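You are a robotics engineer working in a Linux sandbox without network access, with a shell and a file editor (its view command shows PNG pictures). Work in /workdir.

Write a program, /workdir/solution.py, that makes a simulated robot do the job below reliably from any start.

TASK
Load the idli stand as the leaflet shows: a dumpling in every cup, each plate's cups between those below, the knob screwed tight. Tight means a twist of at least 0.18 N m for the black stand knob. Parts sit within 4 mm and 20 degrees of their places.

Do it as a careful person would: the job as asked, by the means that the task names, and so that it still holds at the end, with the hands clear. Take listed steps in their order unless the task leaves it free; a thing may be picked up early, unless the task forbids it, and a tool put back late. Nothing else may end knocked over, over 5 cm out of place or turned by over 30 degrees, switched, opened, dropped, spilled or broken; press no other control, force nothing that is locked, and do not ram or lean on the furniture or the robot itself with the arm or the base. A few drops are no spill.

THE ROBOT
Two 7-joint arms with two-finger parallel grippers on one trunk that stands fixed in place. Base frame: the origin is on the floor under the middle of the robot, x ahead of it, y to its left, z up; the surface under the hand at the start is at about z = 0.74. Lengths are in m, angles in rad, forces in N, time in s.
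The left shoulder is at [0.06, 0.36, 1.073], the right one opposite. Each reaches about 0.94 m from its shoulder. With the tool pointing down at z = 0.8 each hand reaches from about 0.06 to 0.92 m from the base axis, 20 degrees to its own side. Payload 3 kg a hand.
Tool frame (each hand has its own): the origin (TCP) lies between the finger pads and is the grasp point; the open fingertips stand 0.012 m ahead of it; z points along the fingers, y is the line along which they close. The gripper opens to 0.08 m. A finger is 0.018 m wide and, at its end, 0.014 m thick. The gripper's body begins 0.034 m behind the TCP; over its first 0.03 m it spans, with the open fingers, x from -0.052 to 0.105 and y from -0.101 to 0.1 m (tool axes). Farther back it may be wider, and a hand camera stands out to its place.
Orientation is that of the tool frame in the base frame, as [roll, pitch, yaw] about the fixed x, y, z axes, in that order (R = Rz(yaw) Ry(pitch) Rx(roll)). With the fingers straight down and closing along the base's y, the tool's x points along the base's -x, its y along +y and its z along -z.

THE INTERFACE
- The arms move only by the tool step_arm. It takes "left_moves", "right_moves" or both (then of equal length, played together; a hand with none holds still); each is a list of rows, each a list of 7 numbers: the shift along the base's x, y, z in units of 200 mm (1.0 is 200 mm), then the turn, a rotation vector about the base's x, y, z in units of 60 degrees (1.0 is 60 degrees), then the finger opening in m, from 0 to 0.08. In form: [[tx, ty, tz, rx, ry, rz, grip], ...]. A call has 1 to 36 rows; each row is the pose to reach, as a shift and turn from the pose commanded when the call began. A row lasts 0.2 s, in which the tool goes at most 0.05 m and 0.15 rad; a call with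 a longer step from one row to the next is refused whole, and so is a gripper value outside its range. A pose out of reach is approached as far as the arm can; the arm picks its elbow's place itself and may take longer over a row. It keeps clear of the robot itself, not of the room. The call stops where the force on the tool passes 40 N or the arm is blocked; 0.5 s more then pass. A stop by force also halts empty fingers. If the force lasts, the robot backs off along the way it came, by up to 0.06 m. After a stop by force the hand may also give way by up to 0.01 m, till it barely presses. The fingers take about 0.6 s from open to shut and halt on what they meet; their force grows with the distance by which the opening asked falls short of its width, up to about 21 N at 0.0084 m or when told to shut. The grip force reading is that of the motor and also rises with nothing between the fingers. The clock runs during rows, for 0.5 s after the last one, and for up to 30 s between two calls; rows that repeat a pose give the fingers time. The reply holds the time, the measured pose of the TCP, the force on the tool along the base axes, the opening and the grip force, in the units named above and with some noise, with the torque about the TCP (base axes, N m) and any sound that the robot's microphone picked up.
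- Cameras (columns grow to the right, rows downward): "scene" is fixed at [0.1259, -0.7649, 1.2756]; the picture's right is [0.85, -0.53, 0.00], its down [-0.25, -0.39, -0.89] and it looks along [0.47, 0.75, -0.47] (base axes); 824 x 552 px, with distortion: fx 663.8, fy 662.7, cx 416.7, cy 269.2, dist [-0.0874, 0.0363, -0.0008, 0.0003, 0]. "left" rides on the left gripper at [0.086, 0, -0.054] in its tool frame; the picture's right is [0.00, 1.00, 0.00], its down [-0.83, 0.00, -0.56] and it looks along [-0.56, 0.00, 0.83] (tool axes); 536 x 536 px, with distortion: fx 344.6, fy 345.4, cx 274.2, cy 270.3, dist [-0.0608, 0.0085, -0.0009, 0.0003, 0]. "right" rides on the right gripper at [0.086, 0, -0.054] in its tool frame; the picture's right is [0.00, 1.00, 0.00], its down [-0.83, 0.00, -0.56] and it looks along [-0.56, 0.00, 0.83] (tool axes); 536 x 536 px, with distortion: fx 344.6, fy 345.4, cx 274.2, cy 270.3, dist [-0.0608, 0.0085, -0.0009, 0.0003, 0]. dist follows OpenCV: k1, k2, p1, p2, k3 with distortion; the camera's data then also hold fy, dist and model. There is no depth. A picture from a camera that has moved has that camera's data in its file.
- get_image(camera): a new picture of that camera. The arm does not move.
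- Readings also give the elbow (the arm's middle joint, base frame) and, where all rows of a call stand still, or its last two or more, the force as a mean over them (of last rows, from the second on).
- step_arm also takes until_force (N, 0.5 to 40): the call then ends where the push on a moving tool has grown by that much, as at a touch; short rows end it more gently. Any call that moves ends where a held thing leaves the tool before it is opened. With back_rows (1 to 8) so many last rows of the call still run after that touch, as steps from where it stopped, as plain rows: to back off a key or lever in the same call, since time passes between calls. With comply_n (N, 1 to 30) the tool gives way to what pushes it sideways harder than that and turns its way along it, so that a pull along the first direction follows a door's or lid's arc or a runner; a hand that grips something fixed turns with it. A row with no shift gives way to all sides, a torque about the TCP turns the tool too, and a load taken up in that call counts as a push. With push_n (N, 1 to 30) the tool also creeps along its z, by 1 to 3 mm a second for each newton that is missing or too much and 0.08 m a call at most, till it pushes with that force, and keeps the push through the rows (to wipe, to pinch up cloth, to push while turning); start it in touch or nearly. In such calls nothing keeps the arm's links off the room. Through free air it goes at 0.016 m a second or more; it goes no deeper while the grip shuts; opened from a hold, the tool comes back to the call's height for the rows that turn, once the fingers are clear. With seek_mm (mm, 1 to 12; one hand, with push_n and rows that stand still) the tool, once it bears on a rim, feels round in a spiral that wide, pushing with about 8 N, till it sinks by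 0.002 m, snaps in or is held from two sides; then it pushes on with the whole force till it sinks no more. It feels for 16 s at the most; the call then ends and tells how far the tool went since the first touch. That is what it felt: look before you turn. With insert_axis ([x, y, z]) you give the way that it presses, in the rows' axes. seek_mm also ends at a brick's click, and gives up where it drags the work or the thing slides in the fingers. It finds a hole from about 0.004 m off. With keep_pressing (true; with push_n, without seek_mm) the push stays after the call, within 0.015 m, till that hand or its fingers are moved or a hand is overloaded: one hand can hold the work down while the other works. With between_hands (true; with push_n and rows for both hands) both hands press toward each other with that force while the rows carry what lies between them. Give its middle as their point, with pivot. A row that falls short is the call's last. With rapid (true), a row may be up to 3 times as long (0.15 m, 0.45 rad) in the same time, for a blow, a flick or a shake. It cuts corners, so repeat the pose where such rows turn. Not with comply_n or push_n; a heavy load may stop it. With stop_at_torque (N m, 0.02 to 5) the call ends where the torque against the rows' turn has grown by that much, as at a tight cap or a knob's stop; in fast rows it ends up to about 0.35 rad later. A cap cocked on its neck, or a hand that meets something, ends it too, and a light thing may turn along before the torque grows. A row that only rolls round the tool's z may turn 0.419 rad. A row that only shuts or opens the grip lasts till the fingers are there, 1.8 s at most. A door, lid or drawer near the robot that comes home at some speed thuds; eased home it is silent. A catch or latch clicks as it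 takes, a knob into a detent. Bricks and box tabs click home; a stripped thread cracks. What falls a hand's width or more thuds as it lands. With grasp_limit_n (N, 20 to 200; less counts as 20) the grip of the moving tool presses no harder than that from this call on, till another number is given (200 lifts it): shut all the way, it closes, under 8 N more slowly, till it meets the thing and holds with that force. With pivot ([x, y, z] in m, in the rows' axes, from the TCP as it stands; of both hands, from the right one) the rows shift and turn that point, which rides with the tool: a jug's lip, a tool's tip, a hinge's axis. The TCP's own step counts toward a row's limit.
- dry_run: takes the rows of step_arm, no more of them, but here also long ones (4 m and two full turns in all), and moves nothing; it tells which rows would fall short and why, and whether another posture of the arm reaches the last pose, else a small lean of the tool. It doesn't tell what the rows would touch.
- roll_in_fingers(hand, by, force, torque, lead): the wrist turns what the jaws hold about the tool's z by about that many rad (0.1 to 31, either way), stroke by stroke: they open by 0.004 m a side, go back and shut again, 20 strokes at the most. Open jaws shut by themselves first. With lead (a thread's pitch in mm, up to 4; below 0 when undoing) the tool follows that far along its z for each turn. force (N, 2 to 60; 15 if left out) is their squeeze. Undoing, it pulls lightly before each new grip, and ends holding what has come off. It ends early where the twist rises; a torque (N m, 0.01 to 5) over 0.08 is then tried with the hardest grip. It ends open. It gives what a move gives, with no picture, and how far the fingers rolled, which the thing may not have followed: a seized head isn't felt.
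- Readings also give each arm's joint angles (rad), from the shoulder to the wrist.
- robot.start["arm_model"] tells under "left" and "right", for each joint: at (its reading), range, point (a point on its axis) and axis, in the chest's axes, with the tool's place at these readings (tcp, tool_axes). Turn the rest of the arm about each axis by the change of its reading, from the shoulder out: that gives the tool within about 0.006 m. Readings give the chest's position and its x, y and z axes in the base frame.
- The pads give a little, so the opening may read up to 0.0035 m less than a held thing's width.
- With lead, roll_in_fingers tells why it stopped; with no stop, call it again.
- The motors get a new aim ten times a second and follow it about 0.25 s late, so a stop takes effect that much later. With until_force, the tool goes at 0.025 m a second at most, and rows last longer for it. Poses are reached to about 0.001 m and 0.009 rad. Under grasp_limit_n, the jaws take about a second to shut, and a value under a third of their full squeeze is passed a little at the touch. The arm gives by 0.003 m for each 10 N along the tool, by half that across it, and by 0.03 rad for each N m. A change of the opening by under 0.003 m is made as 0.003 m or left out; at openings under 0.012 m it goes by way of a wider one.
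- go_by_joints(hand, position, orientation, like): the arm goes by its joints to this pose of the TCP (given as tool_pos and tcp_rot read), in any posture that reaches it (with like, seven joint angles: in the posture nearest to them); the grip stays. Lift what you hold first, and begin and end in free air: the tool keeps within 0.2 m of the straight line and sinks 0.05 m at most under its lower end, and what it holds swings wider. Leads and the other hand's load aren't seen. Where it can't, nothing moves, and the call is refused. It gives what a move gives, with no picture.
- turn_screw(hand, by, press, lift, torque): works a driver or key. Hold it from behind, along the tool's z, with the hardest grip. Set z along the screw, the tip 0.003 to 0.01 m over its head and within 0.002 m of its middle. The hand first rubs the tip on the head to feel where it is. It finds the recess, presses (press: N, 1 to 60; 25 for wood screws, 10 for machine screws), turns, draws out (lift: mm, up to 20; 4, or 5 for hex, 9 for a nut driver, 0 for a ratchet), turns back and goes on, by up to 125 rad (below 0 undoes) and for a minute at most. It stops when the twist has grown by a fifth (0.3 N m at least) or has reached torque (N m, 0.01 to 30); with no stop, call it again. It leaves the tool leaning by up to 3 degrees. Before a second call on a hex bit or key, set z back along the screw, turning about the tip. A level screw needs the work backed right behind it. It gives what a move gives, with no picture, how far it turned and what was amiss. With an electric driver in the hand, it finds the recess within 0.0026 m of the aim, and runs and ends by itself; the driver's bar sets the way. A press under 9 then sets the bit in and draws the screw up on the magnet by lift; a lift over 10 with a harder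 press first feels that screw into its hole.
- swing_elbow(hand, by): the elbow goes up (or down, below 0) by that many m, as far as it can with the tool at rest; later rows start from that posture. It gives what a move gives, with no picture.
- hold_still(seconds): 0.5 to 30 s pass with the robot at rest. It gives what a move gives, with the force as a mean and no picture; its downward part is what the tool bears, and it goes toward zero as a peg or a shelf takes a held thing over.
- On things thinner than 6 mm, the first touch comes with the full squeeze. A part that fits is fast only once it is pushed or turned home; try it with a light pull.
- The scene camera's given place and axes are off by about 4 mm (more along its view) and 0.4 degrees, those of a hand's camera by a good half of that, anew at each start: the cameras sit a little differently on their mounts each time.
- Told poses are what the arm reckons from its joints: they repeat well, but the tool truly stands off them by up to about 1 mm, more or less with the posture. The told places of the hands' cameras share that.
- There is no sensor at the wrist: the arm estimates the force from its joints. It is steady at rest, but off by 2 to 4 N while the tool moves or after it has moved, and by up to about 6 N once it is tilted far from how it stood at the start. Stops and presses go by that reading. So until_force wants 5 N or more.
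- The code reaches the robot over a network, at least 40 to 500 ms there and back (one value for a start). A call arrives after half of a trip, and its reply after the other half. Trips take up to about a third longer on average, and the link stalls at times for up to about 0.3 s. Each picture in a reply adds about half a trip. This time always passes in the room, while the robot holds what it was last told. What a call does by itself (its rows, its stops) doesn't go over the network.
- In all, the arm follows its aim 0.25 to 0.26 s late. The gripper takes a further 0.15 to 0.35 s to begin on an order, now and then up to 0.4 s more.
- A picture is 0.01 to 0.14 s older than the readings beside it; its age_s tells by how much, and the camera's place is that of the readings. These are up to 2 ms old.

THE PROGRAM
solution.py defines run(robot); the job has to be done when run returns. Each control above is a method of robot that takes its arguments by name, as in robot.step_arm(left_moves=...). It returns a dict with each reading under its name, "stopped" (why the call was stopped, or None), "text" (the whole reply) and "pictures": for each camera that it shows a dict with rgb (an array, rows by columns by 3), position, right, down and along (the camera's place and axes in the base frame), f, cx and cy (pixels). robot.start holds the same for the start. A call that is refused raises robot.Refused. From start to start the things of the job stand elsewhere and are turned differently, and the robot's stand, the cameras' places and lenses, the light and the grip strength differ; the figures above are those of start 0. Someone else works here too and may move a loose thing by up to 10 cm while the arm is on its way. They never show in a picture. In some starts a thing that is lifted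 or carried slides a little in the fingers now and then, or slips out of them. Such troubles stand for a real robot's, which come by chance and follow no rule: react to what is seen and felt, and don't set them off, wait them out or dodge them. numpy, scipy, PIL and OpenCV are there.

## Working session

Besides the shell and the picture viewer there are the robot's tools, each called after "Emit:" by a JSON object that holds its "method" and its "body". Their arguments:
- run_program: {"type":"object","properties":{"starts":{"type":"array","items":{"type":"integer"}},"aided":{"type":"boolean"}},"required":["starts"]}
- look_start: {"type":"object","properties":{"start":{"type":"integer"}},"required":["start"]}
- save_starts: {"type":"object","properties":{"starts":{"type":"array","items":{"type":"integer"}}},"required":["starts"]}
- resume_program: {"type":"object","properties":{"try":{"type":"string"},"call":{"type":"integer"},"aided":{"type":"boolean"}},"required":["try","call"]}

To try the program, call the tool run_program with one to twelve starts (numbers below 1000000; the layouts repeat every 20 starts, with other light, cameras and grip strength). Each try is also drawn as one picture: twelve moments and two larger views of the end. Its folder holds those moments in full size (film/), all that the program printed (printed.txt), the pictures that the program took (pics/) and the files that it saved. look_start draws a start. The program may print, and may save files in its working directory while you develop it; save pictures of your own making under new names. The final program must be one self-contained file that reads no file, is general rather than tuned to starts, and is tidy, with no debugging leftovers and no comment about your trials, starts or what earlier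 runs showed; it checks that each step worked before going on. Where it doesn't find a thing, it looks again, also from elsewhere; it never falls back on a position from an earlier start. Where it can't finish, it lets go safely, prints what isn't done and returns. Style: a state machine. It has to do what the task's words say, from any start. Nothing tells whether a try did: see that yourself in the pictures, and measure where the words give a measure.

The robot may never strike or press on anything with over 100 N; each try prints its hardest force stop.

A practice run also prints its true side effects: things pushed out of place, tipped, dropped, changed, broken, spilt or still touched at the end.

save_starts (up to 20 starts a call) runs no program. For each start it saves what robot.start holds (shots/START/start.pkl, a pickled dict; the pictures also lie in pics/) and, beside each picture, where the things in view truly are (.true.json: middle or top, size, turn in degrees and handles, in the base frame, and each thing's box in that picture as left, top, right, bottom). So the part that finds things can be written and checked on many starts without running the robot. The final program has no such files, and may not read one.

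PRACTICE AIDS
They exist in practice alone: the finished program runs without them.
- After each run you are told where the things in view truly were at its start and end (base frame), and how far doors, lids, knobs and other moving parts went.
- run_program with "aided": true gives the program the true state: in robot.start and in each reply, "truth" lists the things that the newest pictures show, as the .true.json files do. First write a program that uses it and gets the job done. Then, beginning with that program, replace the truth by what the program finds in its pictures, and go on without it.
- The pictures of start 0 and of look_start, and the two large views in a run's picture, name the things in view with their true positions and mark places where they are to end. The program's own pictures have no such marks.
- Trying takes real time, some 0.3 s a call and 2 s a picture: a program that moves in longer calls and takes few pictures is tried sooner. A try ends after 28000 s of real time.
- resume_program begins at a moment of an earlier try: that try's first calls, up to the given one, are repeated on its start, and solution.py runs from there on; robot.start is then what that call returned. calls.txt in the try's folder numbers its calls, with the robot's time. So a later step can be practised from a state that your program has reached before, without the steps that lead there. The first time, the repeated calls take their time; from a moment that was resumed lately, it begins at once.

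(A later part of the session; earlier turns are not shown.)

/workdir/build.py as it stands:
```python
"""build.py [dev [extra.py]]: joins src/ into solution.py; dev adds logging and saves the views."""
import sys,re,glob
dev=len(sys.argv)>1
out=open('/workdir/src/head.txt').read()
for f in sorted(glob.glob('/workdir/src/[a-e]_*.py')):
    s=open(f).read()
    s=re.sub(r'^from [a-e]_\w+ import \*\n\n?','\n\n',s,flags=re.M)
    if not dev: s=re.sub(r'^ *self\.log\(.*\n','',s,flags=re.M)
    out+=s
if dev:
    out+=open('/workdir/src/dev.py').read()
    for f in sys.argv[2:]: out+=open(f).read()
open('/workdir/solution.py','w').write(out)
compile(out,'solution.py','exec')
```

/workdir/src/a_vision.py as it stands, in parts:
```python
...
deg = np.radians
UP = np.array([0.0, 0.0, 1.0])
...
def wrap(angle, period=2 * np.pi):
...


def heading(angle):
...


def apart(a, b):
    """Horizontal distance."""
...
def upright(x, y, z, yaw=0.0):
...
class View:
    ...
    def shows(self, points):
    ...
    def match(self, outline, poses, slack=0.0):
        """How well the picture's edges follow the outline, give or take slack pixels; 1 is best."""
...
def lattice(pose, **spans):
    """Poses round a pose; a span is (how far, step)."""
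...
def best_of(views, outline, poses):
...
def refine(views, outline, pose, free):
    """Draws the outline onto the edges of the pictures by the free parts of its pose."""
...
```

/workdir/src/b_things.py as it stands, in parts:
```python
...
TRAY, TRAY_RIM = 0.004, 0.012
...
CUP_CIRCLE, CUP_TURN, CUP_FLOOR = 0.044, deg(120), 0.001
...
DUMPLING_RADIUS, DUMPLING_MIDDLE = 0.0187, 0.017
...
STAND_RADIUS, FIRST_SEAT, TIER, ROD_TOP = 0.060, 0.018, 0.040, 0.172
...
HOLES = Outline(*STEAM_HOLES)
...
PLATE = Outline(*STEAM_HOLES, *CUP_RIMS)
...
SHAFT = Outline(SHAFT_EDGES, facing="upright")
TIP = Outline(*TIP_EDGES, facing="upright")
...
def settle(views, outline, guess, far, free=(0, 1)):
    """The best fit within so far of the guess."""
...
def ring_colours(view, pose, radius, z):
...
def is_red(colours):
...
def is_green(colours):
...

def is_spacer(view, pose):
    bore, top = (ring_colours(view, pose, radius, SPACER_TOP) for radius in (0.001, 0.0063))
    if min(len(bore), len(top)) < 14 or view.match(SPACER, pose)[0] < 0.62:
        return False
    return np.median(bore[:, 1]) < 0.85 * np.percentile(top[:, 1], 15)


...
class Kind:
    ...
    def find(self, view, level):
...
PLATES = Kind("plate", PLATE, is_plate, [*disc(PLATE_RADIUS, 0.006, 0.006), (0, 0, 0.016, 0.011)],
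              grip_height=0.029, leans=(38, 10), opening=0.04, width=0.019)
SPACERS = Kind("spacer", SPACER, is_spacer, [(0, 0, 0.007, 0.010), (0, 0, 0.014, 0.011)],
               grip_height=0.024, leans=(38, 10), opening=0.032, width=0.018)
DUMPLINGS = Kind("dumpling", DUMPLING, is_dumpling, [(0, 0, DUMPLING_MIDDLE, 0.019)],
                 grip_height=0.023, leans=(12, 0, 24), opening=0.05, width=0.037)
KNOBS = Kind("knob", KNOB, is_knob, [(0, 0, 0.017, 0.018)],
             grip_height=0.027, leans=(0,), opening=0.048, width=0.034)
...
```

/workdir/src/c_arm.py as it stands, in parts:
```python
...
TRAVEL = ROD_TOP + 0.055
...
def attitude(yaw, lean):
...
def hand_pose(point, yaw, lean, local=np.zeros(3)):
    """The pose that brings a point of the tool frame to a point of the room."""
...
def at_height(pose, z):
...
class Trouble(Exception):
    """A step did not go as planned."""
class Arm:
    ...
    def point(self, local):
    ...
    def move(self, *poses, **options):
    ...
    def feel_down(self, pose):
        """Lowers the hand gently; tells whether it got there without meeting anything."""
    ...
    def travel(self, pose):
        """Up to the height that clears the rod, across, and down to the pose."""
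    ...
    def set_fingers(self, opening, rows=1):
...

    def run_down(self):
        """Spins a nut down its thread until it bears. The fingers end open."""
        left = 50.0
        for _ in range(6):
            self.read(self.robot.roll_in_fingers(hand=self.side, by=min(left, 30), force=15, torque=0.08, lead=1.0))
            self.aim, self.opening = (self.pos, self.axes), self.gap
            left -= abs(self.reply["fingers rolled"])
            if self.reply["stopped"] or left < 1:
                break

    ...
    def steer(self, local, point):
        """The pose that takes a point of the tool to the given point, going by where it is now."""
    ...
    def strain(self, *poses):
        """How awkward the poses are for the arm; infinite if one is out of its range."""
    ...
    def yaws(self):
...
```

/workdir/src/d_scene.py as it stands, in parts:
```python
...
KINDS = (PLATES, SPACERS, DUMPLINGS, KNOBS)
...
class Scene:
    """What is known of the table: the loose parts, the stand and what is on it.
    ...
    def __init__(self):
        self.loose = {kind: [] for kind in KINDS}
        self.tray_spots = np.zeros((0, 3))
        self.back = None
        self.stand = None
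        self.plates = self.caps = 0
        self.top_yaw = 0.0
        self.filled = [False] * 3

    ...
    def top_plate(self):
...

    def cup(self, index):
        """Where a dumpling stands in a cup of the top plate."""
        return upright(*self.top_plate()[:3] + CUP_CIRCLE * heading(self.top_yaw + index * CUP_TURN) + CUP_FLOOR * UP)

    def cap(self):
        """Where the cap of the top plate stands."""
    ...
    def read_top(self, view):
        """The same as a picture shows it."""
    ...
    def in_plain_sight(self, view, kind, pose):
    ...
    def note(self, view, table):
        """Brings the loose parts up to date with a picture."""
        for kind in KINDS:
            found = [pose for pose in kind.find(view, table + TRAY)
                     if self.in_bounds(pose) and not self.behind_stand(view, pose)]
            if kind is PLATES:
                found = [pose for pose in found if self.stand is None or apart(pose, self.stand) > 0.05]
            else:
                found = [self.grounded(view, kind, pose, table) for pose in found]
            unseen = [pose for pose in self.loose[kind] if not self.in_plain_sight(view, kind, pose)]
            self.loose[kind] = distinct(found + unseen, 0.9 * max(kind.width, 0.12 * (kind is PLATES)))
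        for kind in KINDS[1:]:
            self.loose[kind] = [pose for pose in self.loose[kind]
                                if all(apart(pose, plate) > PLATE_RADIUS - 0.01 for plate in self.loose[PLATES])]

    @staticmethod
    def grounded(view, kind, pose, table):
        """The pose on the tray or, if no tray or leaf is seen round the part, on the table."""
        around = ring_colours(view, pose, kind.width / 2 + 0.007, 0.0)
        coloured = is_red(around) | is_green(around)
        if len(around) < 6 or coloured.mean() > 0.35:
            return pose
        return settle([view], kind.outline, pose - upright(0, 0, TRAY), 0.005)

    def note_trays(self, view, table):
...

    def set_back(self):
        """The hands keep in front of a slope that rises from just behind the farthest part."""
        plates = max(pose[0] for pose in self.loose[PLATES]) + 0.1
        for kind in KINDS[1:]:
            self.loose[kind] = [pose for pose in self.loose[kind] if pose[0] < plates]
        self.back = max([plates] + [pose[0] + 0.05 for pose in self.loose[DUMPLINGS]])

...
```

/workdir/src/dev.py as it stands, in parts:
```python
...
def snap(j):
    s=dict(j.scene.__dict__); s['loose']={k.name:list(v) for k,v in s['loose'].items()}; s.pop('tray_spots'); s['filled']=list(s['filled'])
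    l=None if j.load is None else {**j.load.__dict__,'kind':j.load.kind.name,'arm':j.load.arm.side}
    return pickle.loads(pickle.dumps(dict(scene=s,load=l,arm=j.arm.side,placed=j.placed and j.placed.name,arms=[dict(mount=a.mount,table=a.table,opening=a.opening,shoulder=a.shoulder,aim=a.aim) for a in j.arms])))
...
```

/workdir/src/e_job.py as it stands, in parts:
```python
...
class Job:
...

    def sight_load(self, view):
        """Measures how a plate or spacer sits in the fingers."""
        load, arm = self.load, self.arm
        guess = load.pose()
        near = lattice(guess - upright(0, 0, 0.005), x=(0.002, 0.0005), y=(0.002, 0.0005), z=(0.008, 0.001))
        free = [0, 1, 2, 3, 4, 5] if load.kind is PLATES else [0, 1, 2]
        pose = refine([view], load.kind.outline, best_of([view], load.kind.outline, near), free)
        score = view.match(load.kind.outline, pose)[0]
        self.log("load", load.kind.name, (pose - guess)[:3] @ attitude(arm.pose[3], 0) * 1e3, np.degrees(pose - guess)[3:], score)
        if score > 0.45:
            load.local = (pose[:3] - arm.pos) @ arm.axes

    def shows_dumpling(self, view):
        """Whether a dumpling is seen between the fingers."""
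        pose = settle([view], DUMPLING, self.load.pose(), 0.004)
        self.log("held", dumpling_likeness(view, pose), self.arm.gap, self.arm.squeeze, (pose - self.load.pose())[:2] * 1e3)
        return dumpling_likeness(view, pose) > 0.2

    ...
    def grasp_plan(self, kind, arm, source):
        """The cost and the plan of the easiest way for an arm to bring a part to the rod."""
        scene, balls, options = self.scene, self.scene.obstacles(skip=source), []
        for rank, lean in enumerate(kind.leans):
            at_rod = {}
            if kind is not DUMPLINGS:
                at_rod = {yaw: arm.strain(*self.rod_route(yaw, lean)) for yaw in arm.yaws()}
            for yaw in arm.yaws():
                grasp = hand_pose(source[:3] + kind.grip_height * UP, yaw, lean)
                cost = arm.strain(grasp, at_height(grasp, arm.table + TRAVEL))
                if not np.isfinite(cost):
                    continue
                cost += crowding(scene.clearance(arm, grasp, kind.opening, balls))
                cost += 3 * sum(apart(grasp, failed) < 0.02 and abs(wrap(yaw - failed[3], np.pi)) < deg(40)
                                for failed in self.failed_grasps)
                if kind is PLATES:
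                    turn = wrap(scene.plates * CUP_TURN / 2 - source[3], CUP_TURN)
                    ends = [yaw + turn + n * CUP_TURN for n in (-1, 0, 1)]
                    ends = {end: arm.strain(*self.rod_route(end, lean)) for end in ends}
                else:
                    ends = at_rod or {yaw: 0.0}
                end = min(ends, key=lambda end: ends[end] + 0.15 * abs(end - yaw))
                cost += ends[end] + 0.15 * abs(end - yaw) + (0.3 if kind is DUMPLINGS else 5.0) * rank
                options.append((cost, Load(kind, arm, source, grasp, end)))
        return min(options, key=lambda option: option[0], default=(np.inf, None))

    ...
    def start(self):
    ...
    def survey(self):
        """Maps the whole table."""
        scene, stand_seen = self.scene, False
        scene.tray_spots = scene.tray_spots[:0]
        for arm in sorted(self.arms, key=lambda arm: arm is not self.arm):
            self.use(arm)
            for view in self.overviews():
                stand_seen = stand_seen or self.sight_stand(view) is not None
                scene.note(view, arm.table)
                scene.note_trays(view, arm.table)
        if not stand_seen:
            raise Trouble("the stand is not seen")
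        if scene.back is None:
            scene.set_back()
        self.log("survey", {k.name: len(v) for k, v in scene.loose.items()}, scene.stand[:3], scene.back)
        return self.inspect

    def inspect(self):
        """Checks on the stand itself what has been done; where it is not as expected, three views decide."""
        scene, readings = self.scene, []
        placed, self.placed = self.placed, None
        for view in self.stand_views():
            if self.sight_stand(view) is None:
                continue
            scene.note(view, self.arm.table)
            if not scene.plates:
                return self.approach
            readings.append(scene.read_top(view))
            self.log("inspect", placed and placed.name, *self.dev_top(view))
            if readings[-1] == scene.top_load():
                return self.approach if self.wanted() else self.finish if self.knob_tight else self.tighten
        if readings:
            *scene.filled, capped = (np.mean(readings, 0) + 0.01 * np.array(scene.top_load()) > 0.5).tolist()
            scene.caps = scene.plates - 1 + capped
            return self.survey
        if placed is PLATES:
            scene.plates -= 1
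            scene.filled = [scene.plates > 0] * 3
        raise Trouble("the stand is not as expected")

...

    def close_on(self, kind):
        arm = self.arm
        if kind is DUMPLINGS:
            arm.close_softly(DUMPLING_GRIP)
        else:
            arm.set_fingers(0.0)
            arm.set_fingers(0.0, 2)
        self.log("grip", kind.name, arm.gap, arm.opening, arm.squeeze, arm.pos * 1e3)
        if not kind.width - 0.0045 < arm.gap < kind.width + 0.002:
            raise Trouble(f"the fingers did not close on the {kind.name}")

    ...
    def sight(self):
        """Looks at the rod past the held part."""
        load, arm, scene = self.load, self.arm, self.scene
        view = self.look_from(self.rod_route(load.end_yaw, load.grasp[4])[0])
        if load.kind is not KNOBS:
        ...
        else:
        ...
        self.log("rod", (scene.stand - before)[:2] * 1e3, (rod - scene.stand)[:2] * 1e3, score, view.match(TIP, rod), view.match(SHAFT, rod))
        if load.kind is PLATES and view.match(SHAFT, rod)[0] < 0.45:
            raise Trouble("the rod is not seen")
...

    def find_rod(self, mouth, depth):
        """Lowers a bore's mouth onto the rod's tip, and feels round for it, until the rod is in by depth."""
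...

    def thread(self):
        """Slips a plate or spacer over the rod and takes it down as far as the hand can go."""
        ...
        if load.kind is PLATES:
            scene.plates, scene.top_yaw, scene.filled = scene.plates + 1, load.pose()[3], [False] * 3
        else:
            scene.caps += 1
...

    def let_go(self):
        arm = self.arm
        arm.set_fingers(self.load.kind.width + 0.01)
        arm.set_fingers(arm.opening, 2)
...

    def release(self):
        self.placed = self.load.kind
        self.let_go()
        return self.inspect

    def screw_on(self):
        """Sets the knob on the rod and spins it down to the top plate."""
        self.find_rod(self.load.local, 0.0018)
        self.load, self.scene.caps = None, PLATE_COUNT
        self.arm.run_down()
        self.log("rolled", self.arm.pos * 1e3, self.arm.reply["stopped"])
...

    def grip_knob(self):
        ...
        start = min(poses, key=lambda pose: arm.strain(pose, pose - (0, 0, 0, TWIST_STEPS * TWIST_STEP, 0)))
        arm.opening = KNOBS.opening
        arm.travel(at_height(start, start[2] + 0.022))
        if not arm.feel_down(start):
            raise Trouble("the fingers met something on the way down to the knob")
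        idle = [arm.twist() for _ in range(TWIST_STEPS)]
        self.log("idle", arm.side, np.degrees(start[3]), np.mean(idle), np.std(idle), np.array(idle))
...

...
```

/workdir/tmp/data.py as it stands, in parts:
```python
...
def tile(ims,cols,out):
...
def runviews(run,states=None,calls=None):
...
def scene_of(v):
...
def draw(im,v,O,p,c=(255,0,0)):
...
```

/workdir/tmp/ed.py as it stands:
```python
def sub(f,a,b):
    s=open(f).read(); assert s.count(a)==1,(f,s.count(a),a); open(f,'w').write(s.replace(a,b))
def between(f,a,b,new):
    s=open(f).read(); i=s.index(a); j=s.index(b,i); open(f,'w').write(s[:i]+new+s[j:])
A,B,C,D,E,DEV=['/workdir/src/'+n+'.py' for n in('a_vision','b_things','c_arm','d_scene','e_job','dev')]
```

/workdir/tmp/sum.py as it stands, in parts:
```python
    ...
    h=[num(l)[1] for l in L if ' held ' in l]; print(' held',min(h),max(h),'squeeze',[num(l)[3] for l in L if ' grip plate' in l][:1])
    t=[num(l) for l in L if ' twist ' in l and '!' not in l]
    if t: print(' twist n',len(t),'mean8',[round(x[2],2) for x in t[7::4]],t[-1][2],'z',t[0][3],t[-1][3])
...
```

View /workdir/tmp/m.png

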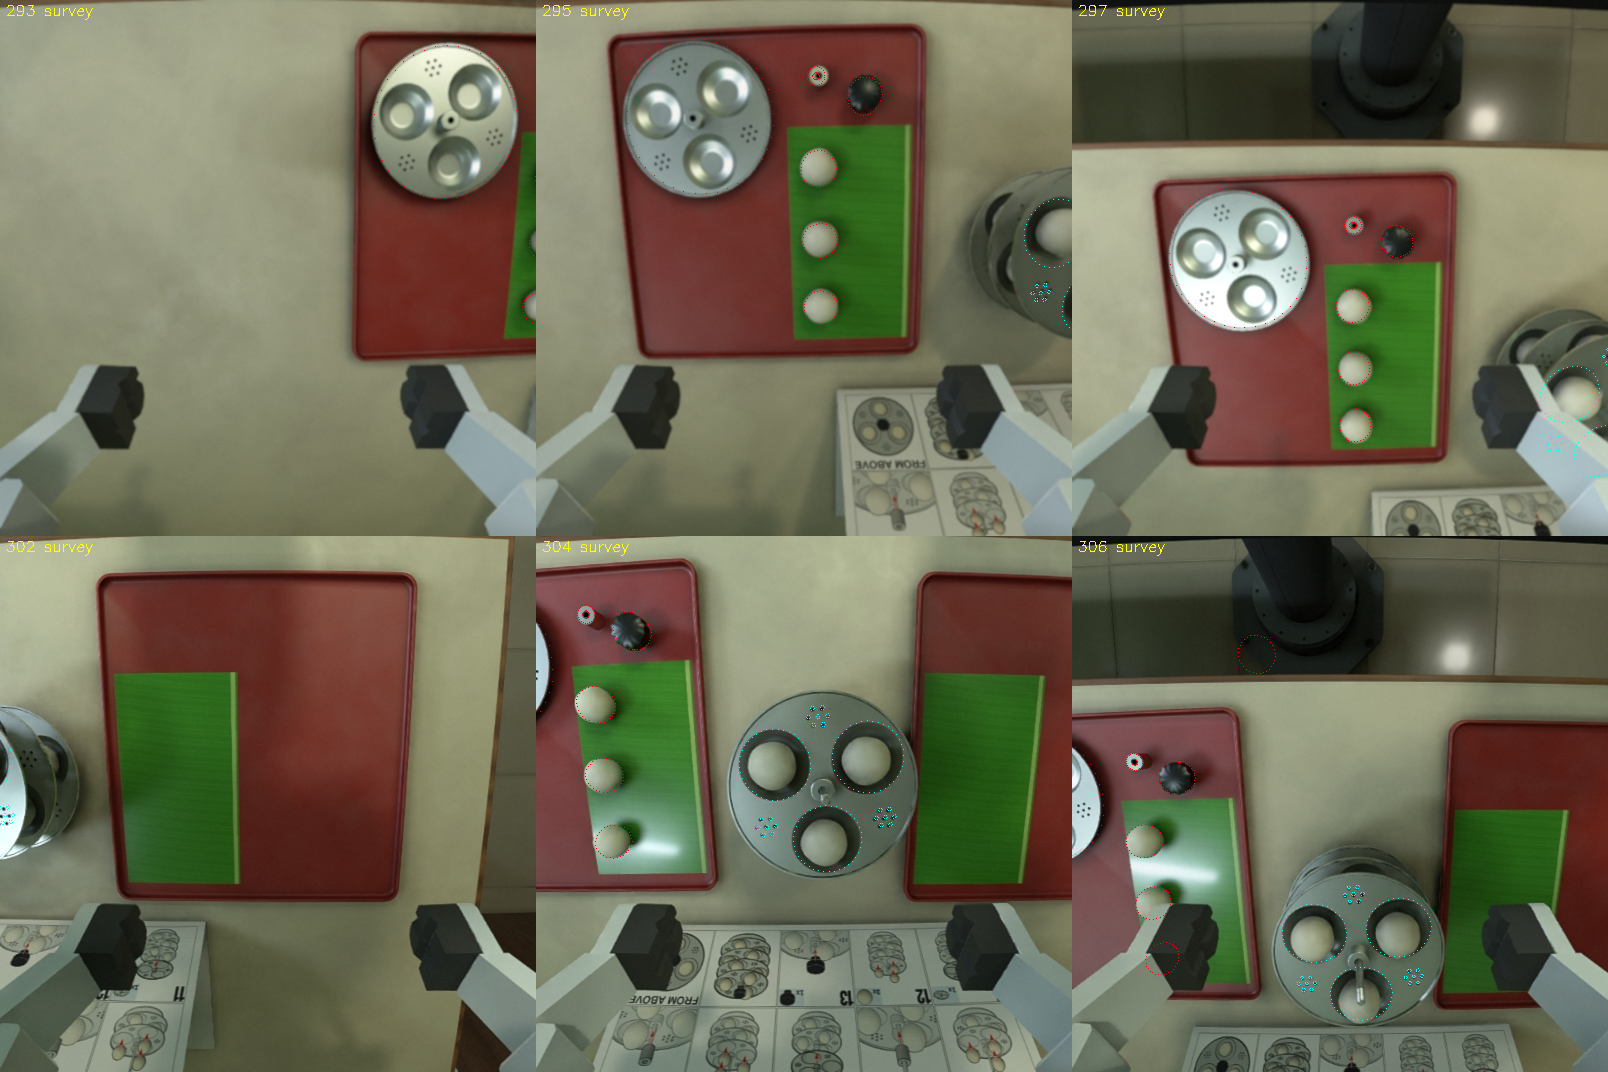

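```bash
cd /workdir/tmp && cat > t31.py <<'EOF'
from data import *
from d_scene import *
import collections
for run in ['027_start1','027_start2','027_start3','014_start0']:
    R=collections.defaultdict(list)
    for v in runviews(run,states=['survey','approach']):
        s=scene_of(v)
        for k in KINDS[1:]:
            for p in s.loose[k]:
                if not (s.stand is not None and s.in_plain_sight(v,k,p)): continue
                c=ring_colours(v,p,k.width/2+0.007,0.0)+1
                if len(c)<6: continue
                ratio=np.maximum(c[:,0]/c[:,1:].max(1),c[:,1]/c[:,::2].max(1))
                far=ring_colours(v,p,0.045,0.0)
                where='floor' if p[0]<0.33 else 'table' if k is SPACERS and apart(p,s.stand)<0.14 else 'tray'
                R[where].append((np.percentile(ratio,65),np.percentile(far.max(1),60)/v.brightness if len(far) else 1))
    for w,x in R.items(): x=np.array(x); print(run,w,len(x),np.percentile(x[:,0],[0,2,10,50,100]).round(2),np.percentile(x[:,1],[0,10,50,100]).round(2))
EOF
python t31.py
```

```text
027_start1 table 4 [1.02 1.02 1.03 1.03 1.04] [1.2  1.28 1.51 1.69]
027_start1 tray 114 [1.12 1.18 1.5  2.09 2.61] [0.66 0.93 1.16 2.13]
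027_start1 floor 10 [1.01 1.01 1.01 1.13 1.14] [0.47 0.49 0.73 1.48]
027_start2 tray 65 [1.08 1.14 1.64 2.22 2.75] [0.7  0.92 1.17 2.09]
027_start2 table 4 [1.03 1.03 1.03 1.05 1.06] [1.23 1.31 1.53 1.81]
027_start3 tray 62 [1.13 1.29 1.68 2.17 2.6 ] [0.81 0.97 1.22 1.83]
027_start3 table 4 [1.07 1.07 1.07 1.08 1.1 ] [1.29 1.36 1.55 1.81]
014_start0 tray 99 [1.14 1.63 1.87 2.08 2.46] [0.73 0.83 1.03 2.04]
014_start0 table 5 [1.01 1.01 1.01 1.02 1.06] [0.95 1.17 1.54 1.76]
014_start0 floor 4 [1.02 1.02 1.03 1.06 1.1 ] [0.97 0.99 1.16 1.61]
```

```bash
cd /workdir/tmp && cat > t32.py <<'EOF'
from data import *
from d_scene import *
import time
np.set_printoptions(precision=2,suppress=True,linewidth=150)
ims=[]
for run in ['027_start1','027_start2','027_start3','014_start0']:
    for v in runviews(run,states=['sight']):
        L=v.d['scene']['load']
        if L['kind']!='plate': continue
        a=v.d['scene']['arms'][0 if v.d['side']=='left' else 1]; axes=a['aim'][1]; yaw=np.arctan2(-axes[0,1],axes[1,1])
        guess=upright(*(v.d['pos']+v.d['rot']@L['local']),L['source'][3]+yaw-L['grasp'][3])
        t=time.time()
        near=lattice(guess-upright(0,0,0.003),x=(0.002,0.001),y=(0.002,0.001),z=(0.006,0.001),yaw=(deg(14),deg(1)))
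        p=best_of([v],PLATE,near); s0=v.match(PLATE,p)[0]
        p=best_of([v],PLATE,lattice(p,x=(0.001,0.001),y=(0.001,0.001),z=(0.001,0.001),yaw=(deg(1),deg(1)),tilt_x=(deg(4),deg(1)),tilt_y=(deg(4),deg(1))))
        p=refine([v],PLATE,p,[0,1,2,3,4,5])
        print(run,v.d['call'],(p-guess)[:3]@attitude(yaw,0)*1e3,np.degrees(p-guess)[3:],round(s0,2),v.match(PLATE,p),v.match(HOLES,p),round(time.time()-t,1))
        im=v.picture['rgb'].copy(); draw(im,v,PLATE,p); ims.append(im)
tile([ims[k] for k in (0,2,5,7,11,14)],3,'m.png')
EOF
python t32.py
```

```text
027_start1 58 [ 0.32  0.22 -0.97] [-5.29  0.1   0.45] 0.77 [0.89] [0.87] 0.5
027_start1 148 [0.35 0.66 0.68] [-5.44  1.06  0.3 ] 0.63 [0.75] [0.74] 0.6
027_start1 233 [ 0.09  0.69 -0.17] [ 3.7  -1.56 -0.32] 0.59 [0.72] [0.59] 0.5
027_start1 356 [-0.48  0.31 -0.21] [-0.3  -0.19 -0.27] 0.78 [0.82] [0.83] 0.5
027_start2 57 [-0.17  0.6  -0.73] [ 0.17  0.24 -0.22] 0.69 [0.83] [0.83] 0.5
027_start2 147 [ 0.34 -0.32 -0.05] [-0.29  0.16 -0.41] 0.48 [0.51] [0.38] 0.5
027_start2 231 [ 0.49  0.15 -0.33] [ 5.23 -0.03  0.08] 0.77 [0.78] [0.68] 0.5
027_start2 315 [-0.    0.43 -0.33] [-7.96 -0.03 -0.47] 0.59 [0.67] [0.73] 0.5
027_start3 57 [ 0.41  1.3  -0.9 ] [ 0.07  0.11 -0.38] 0.81 [0.83] [0.77] 0.5
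027_start3 148 [-0.73  0.64 -0.35] [-0.19  0.44  0.49] 0.71 [0.83] [0.91] 0.5
027_start3 234 [ 0.33 -0.22 -0.37] [0.21 0.16 0.92] 0.62 [0.77] [0.71] 0.5
027_start3 320 [-0.46  1.03 -1.36] [-0.27  1.25 -0.35] 0.5 [0.5] [0.17] 0.5
027_start3 323 [ 0.02 -0.12  0.  ] [-0.31  1.21 -0.38] 0.49 [0.49] [0.16] 0.5
014_start0 57 [ 0.3  -0.27 -0.38] [ 0.17 -0.24  0.14] 0.65 [0.74] [0.68] 0.5
014_start0 151 [-1.73  0.83  0.1 ] [-0.68  0.6   0.26] 0.58 [0.73] [0.79] 0.5
014_start0 261 [ 0.23  0.34 -1.24] [0.06 0.   0.  ] 0.78 [0.83] [0.8] 0.5
014_start0 389 [-0.24  0.36 -0.32] [-1.02  0.26  0.16] 0.64 [0.73] [0.69] 0.5
```

View /workdir/tmp/m.png

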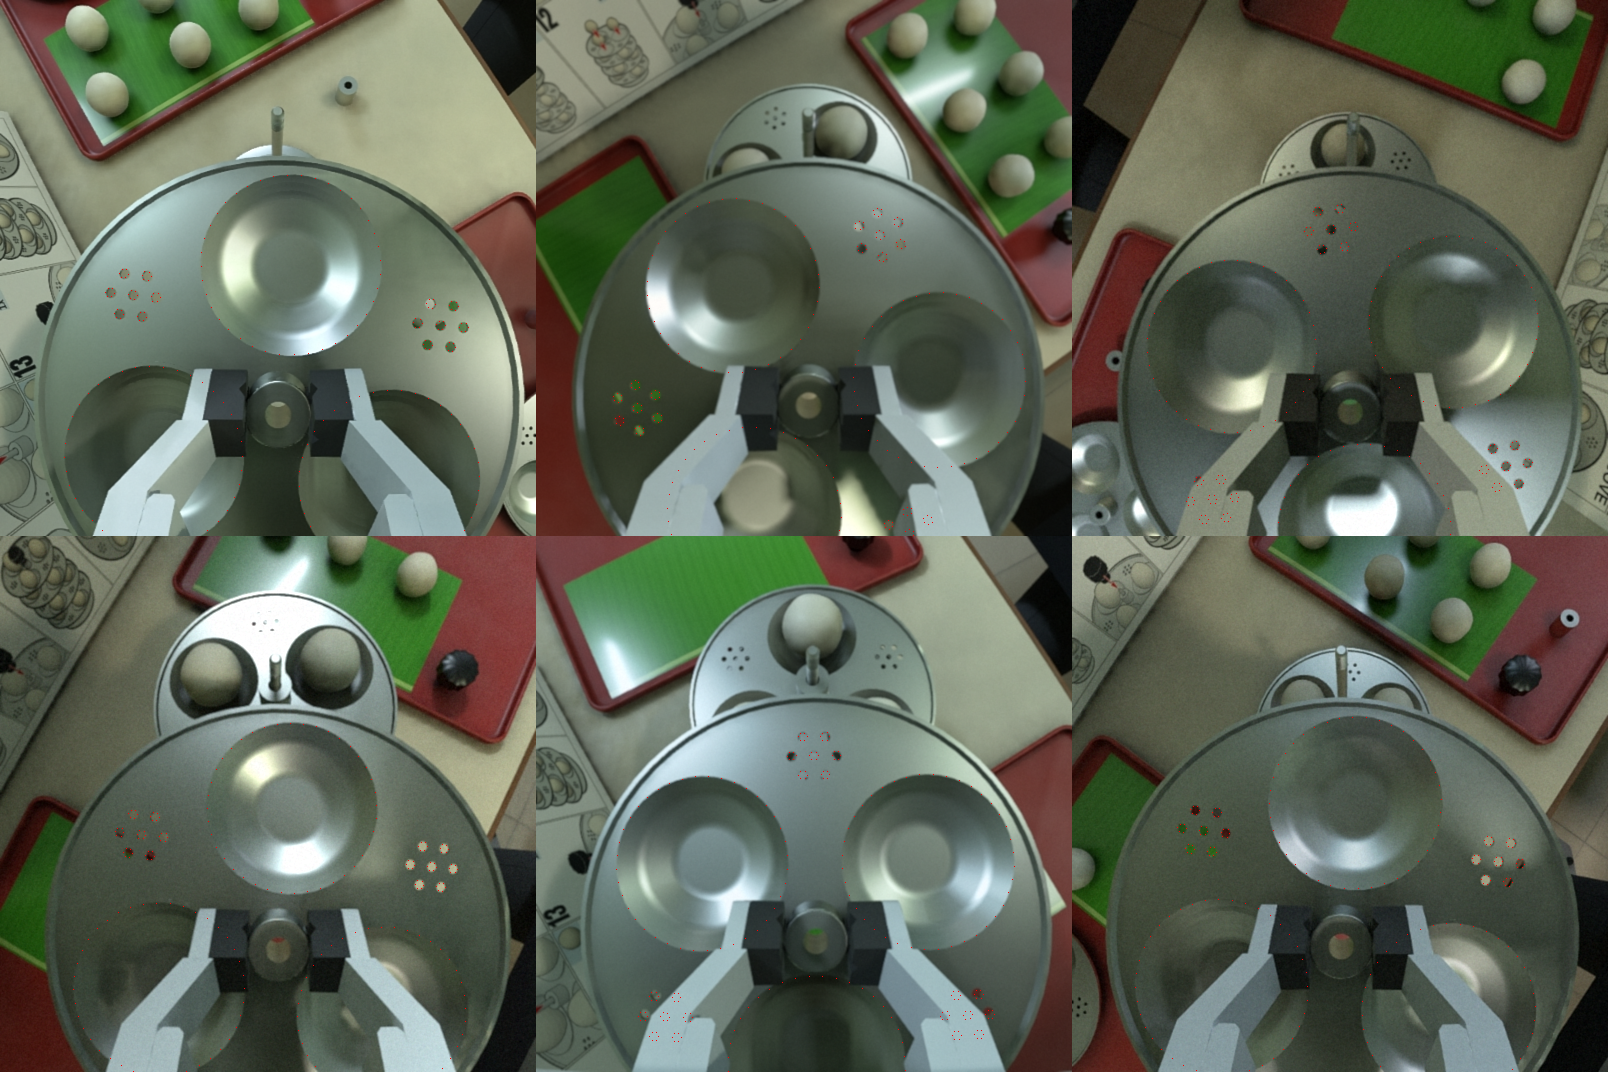

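```bash
cd /workdir && PYTHONPATH=tmp python - <<'EOF'
from ed import *
between(E,'    def sight_load(self','    def shows_dumpling','''    def sight_load(self, view):
        """Measures how a plate or spacer has slid and turned in the fingers."""
        load, arm, outline = self.load, self.arm, self.load.kind.outline
        guess, spans, free = load.pose(), dict(x=(0.002, 0.001), y=(0.002, 0.001), z=(0.008, 0.001)), [0, 1, 2]
        if load.kind is PLATES:
            spans["yaw"], free = (deg(16), deg(1)), [0, 1, 2, 3, 4, 5]
        pose = refine([view], outline, best_of([view], outline, lattice(guess - upright(0, 0, 0.004), **spans)), free)
        self.log("load", load.kind.name, (pose - guess)[:3] @ attitude(arm.pose[3], 0) * 1e3, np.degrees(pose - guess)[3:], view.match(outline, pose))
        if view.match(outline, pose)[0] > 0.42:
            load.local = (pose[:3] - arm.pos) @ arm.axes
            load.source[3] += pose[3] - guess[3]
            load.end_yaw -= pose[3] - guess[3]

''')
sub(E,'view.match(SHAFT, rod)[0] < 0.45:','max(view.match(TIP, rod), view.match(SHAFT, rod)) < 0.5:')
sub(E,'turn = wrap(scene.plates * CUP_TURN / 2 - source[3], CUP_TURN)','turn = wrap(scene.next_yaw() - source[3], CUP_TURN)')
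sub(D,'''    def cup(self, index):''','''    def next_yaw(self):
        """The yaw at which a further plate has its cups between those below."""
        return self.top_yaw + CUP_TURN / 2 if self.plates else 0.0

    def stagger_error(self):
        return wrap(self.top_yaw - self.due_yaw, CUP_TURN)

    def cup(self, index):''')
sub(D,'''        self.top_yaw = 0.0
''','''        self.top_yaw = self.due_yaw = 0.0
''')
sub(E,'''            scene.plates, scene.top_yaw, scene.filled = scene.plates + 1, load.pose()[3], [False] * 3
''','''            scene.due_yaw, scene.top_yaw = scene.next_yaw(), load.pose()[3]
            scene.plates, scene.filled = scene.plates + 1, [False] * 3
''')
sub(E,'''            readings.append(scene.read_top(view))
''','''            if placed is PLATES and scene.plates > 1 and abs(scene.stagger_error()) > deg(9):
                return self.turn_plate
            readings.append(scene.read_top(view))
''')
sub(E,'''    def screw_on(self):''','''    def turn_plate(self):
        """Turns the top plate by its hub until its cups lie between those below."""
        arm, scene = self.arm, self.scene
        plate, turn = scene.top_plate(), np.array([0, 0, 0, -scene.stagger_error(), 0])
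        poses = [hand_pose(plate[:3] + PLATES.grip_height * UP, yaw, PLATES.leans[0]) for yaw in arm.yaws()]
        self.reach(min(poses, key=lambda pose: arm.strain(pose, pose + turn, at_height(pose, arm.table + TRAVEL))), PLATES)
        self.close_on(PLATES)
        arm.move(arm.pose + turn)
        self.let_go(PLATES)
        self.placed = PLATES
        return self.inspect

    def screw_on(self):''')
sub(E,'''    def let_go(self):
        arm = self.arm
        arm.set_fingers(self.load.kind.width + 0.01)''','''    def let_go(self, kind):
        arm = self.arm
        arm.set_fingers(kind.width + 0.01)''')
sub(E,'''        self.placed = self.load.kind
        self.let_go()''','''        self.placed = self.load.kind
        self.let_go(self.placed)''')
sub(E,'''        self.let_go()
        return self.survey''','''        self.let_go(self.load.kind)
        return self.survey''')
sub(E,'''        arm.opening = KNOBS.opening
        arm.travel(at_height(start, start[2] + 0.022))
        if not arm.feel_down(start):
            raise Trouble("the fingers met something on the way down to the knob")
''','''        self.reach(start, KNOBS)
''')
sub(E,'''    def close_on(self, kind):''','''    def reach(self, pose, kind):
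        """Lowers the open fingers round a part on the rod."""
        arm = self.arm
        arm.opening = kind.opening
        arm.travel(at_height(pose, arm.table + TRAVEL))
        if not arm.feel_down(pose):
            raise Trouble(f"the fingers met something on the way down to the {kind.name}")

    def close_on(self, kind):''')
between(E,'    def find_rod(self','    def thread(self','''    def poke(self, mouth, aim):
        """Lowers a bore's mouth onto a point; tells how far it sank below that."""
        arm = self.arm
        for height in (0.007, 0.003):
            arm.move(arm.steer(mouth, aim + height * UP))
        arm.feel_down(arm.steer(mouth, aim - 0.01 * UP))
        self.log("poke", (arm.point(mouth) - aim) * 1e3, arm.reply[arm.side + "_contact_force"])
        return aim[2] - arm.point(mouth)[2]

    def find_rod(self, mouth, depth):
        """Feels for the rod's tip with a bore, until that sinks by depth or clearly deeper than beside the rod."""
        load, arm = self.load, self.arm
        tip = self.scene.stand[:3] + ROD_TOP * UP
        arm.move(hand_pose(np.r_[tip[:2], arm.point(mouth)[2]], load.end_yaw, load.grasp[4], mouth))
        aims, felt = [tip, *(tip + 0.002 * heading(deg(np.arange(0, 360, 60))))], []
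        for _ in range(len(aims)):
            aim = aims.pop(0)
            sunk = self.poke(mouth, aim)
            if sunk > depth or any(sunk > other + 0.003 for other, _ in felt):
                return
            aims = [place for other, place in felt if other > sunk + 0.003][-1:] + aims
            felt.append((sunk, aim))
            arm.move(at_height(arm.pose, arm.pose[2] + 0.006))
        raise Trouble(f"the {load.kind.name} does not go onto the rod")

''')
sub(E,'self.find_rod(self.load.local, 0.0018)','self.find_rod(self.load.local, 0.0015)')
sub(E,'self.arm.run_down()','self.arm.run_down(self.scene.cap()[2] + 0.0315)')
sub(E,'            arm.run_down()','            arm.run_down(self.scene.cap()[2] + 0.0315)')
sub(C,'''    def run_down(self):
        """Spins a nut down its thread until it bears. The fingers end open."""
        left = 50.0
        for _ in range(6):
''','''    def run_down(self, height):
        """Spins a nut down its thread until it bears, taking hold no lower than height. The fingers end open."""
        left = 50.0
        for _ in range(6):
            if self.pos[2] < height and self.opening:
                self.move(at_height(self.pose, height))
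''')
between(D,'    @staticmethod\n    def grounded','    def set_back','''    def on_tray(self, pose):
        """Whether there is tray on all sides of a place."""
        offsets = self.tray_spots[apart(self.tray_spots, pose) < 0.05, :2] - pose[:2]
        return len({tuple(side) for side in offsets[abs(offsets).min(1) > 0.003] > 0}) == 4

    def note_trays(self, view, table):
        spots = lattice(upright(*view.eye[:2].round(2), table + TRAY_RIM), x=(0.25, 0.005), y=(0.25, 0.005))[:, :3]
        colours = view.colours(spots)
        self.tray_spots = np.vstack([self.tray_spots, spots[view.shows(spots)][is_red(colours) | is_green(colours)]])

''')
sub(D,'''                found = [self.grounded(view, kind, pose, table) for pose in found]
''','''                found = [pose if self.on_tray(pose) else settle([view], kind.outline, pose - upright(0, 0, TRAY), 0.005)
                         for pose in found if self.on_tray(pose) or not is_glint(view, pose)]
''')
sub(B,'''def is_spacer(view''','''def is_glint(view, pose):
    """A lamp's reflection on the floor looks like a ball, but is far brighter than all round it."""
    middle, around = ring_colours(view, pose, 0.005, DUMPLING_MIDDLE), ring_colours(view, pose, 0.05, DUMPLING_MIDDLE)
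    return min(len(middle), len(around)) > 0 and np.median(around) < 0.5 * np.median(middle)


def is_spacer(view''')
sub(E,'''                scene.note(view, arm.table)
                scene.note_trays(view, arm.table)
''','''                scene.note_trays(view, arm.table)
                scene.note(view, arm.table)
''')
sub(DEV,"s.pop('tray_spots'); ","s['tray_spots']=np.unique(s['tray_spots'].round(3),axis=0).astype(np.float32); ")
EOF
cd tmp; cat > t33.py <<'EOF'
from data import *
from d_scene import *
np.set_printoptions(precision=3,suppress=True,linewidth=150)
for run in ['027_start1','027_start2','027_start3','014_start0']:
    s=Scene(); n=0
    for v in runviews(run,states=['survey']):
        o=scene_of(v); s.stand,s.plates,s.back=o.stand,o.plates,o.back
        if n%8==0: s.tray_spots=s.tray_spots[:0]
        s.note_trays(v,v.table); s.note(v,v.table); n+=1
        if n%8==0: print(run,v.d['call'],{k.name:(len(s.loose[k]),[p[:2] for p in s.loose[k] if k is not PLATES and p[2]<v.table+0.002]) for k in KINDS})
EOF
python t33.py
```

```text
027_start1 45 {'plate': (4, []), 'spacer': (3, [array([0.483, 0.069])]), 'dumpling': (12, []), 'knob': (1, [])}
027_start1 306 {'plate': (1, []), 'spacer': (1, []), 'dumpling': (3, []), 'knob': (1, [])}
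027_start1 325 {'plate': (1, []), 'spacer': (1, []), 'dumpling': (3, []), 'knob': (1, [])}
027_start1 423 {'plate': (0, []), 'spacer': (0, []), 'dumpling': (1, []), 'knob': (1, [])}
027_start2 45 {'plate': (4, []), 'spacer': (3, [array([0.409, 0.052])]), 'dumpling': (12, []), 'knob': (1, [])}
027_start3 45 {'plate': (4, []), 'spacer': (3, [array([0.44 , 0.033])]), 'dumpling': (12, []), 'knob': (1, [])}
014_start0 45 {'plate': (4, []), 'spacer': (3, [array([0.435, 0.146])]), 'dumpling': (14, [array([0.319, 0.225]), array([0.319, 0.501])]), 'knob': (1, [])}
014_start0 250 {'plate': (2, []), 'spacer': (1, []), 'dumpling': (8, [array([0.319, 0.225]), array([0.319, 0.501])]), 'knob': (1, [])}
014_start0 378 {'plate': (1, []), 'spacer': (0, []), 'dumpling': (5, [array([0.32 , 0.225]), array([0.319, 0.502])]), 'knob': (1, [])}
```

```bash
cd /workdir/tmp; cat > t34.py <<'EOF'
from data import *
from d_scene import *
for run in ['027_start1','014_start0','027_start2','027_start3']:
    o=[];t=[]
    for v in runviews(run,states=['survey']):
        for p in DUMPLINGS.find(v,v.table+TRAY):
            m,a=ring_colours(v,p,0.005,DUMPLING_MIDDLE),ring_colours(v,p,0.05,DUMPLING_MIDDLE)
            if p[0]<0.34: o.append((round(float(np.median(a)/np.median(m)),2),round(float(np.percentile(a,30)/np.median(m)),2),int(np.median(m))))
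            elif v.d['call']<50 and p[0]<0.7: t.append(round(float(np.median(v.colours(np.array([[p[0],-0.5,.74],[p[0],0.06,.74],[p[0],0.6,.74],[0.42,0.03,.74]]))) /np.median(m)),2))
    print(run,o,np.nanpercentile(t,[0,20,50,100]))
EOF
python t34.py 2>/dev/null
```

```text
027_start1 [(0.37, 0.28, 216), (0.45, 0.43, 221), (0.42, 0.35, 216), (0.38, 0.29, 219), (0.45, 0.42, 210), (0.41, 0.34, 202), (0.45, 0.42, 224), (0.41, 0.34, 207), (0.37, 0.28, 192), (0.37, 0.29, 211), (0.45, 0.42, 226), (0.41, 0.34, 207)] [0.5  0.86 0.96 1.29]
014_start0 [(0.45, 0.37, 244), (0.56, 0.51, 254), (0.61, 0.49, 254), (0.44, 0.37, 246), (0.59, 0.55, 254), (0.54, 0.44, 254), (0.55, 0.5, 254), (0.52, 0.43, 253), (0.44, 0.37, 249)] [0.66 0.86 0.93 1.2 ]
027_start2 [] [0.65  0.804 0.94  1.34 ]
027_start3 [] [0.42 0.55 0.8  1.46]
```

```bash
cd /workdir && PYTHONPATH=tmp python - <<'EOF'
from ed import *
sub(B,'np.median(around) < 0.5 * np.median(middle)','np.median(around.max(1)) < 0.63 * np.median(middle.max(1))')
EOF
cd tmp && python t33.py | cut -c1-200 | tail -4; cd ..; sed -i "s/if ' twist ' in l and '!' not in l/if re.match(r' *\\\\d+ twist ',l)/; s/print(' rod',.*'pokes'/print(' pokes'/" tmp/sum.py; python build.py dev
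```

```text
027_start3 45 {'plate': (4, []), 'spacer': (3, [array([0.44 , 0.033])]), 'dumpling': (12, []), 'knob': (1, [])}
014_start0 45 {'plate': (4, []), 'spacer': (3, [array([0.435, 0.146])]), 'dumpling': (13, [array([0.319, 0.225])]), 'knob': (1, [])}
014_start0 250 {'plate': (2, []), 'spacer': (1, []), 'dumpling': (6, []), 'knob': (1, [])}
014_start0 378 {'plate': (1, []), 'spacer': (0, []), 'dumpling': (3, []), 'knob': (1, [])}
```

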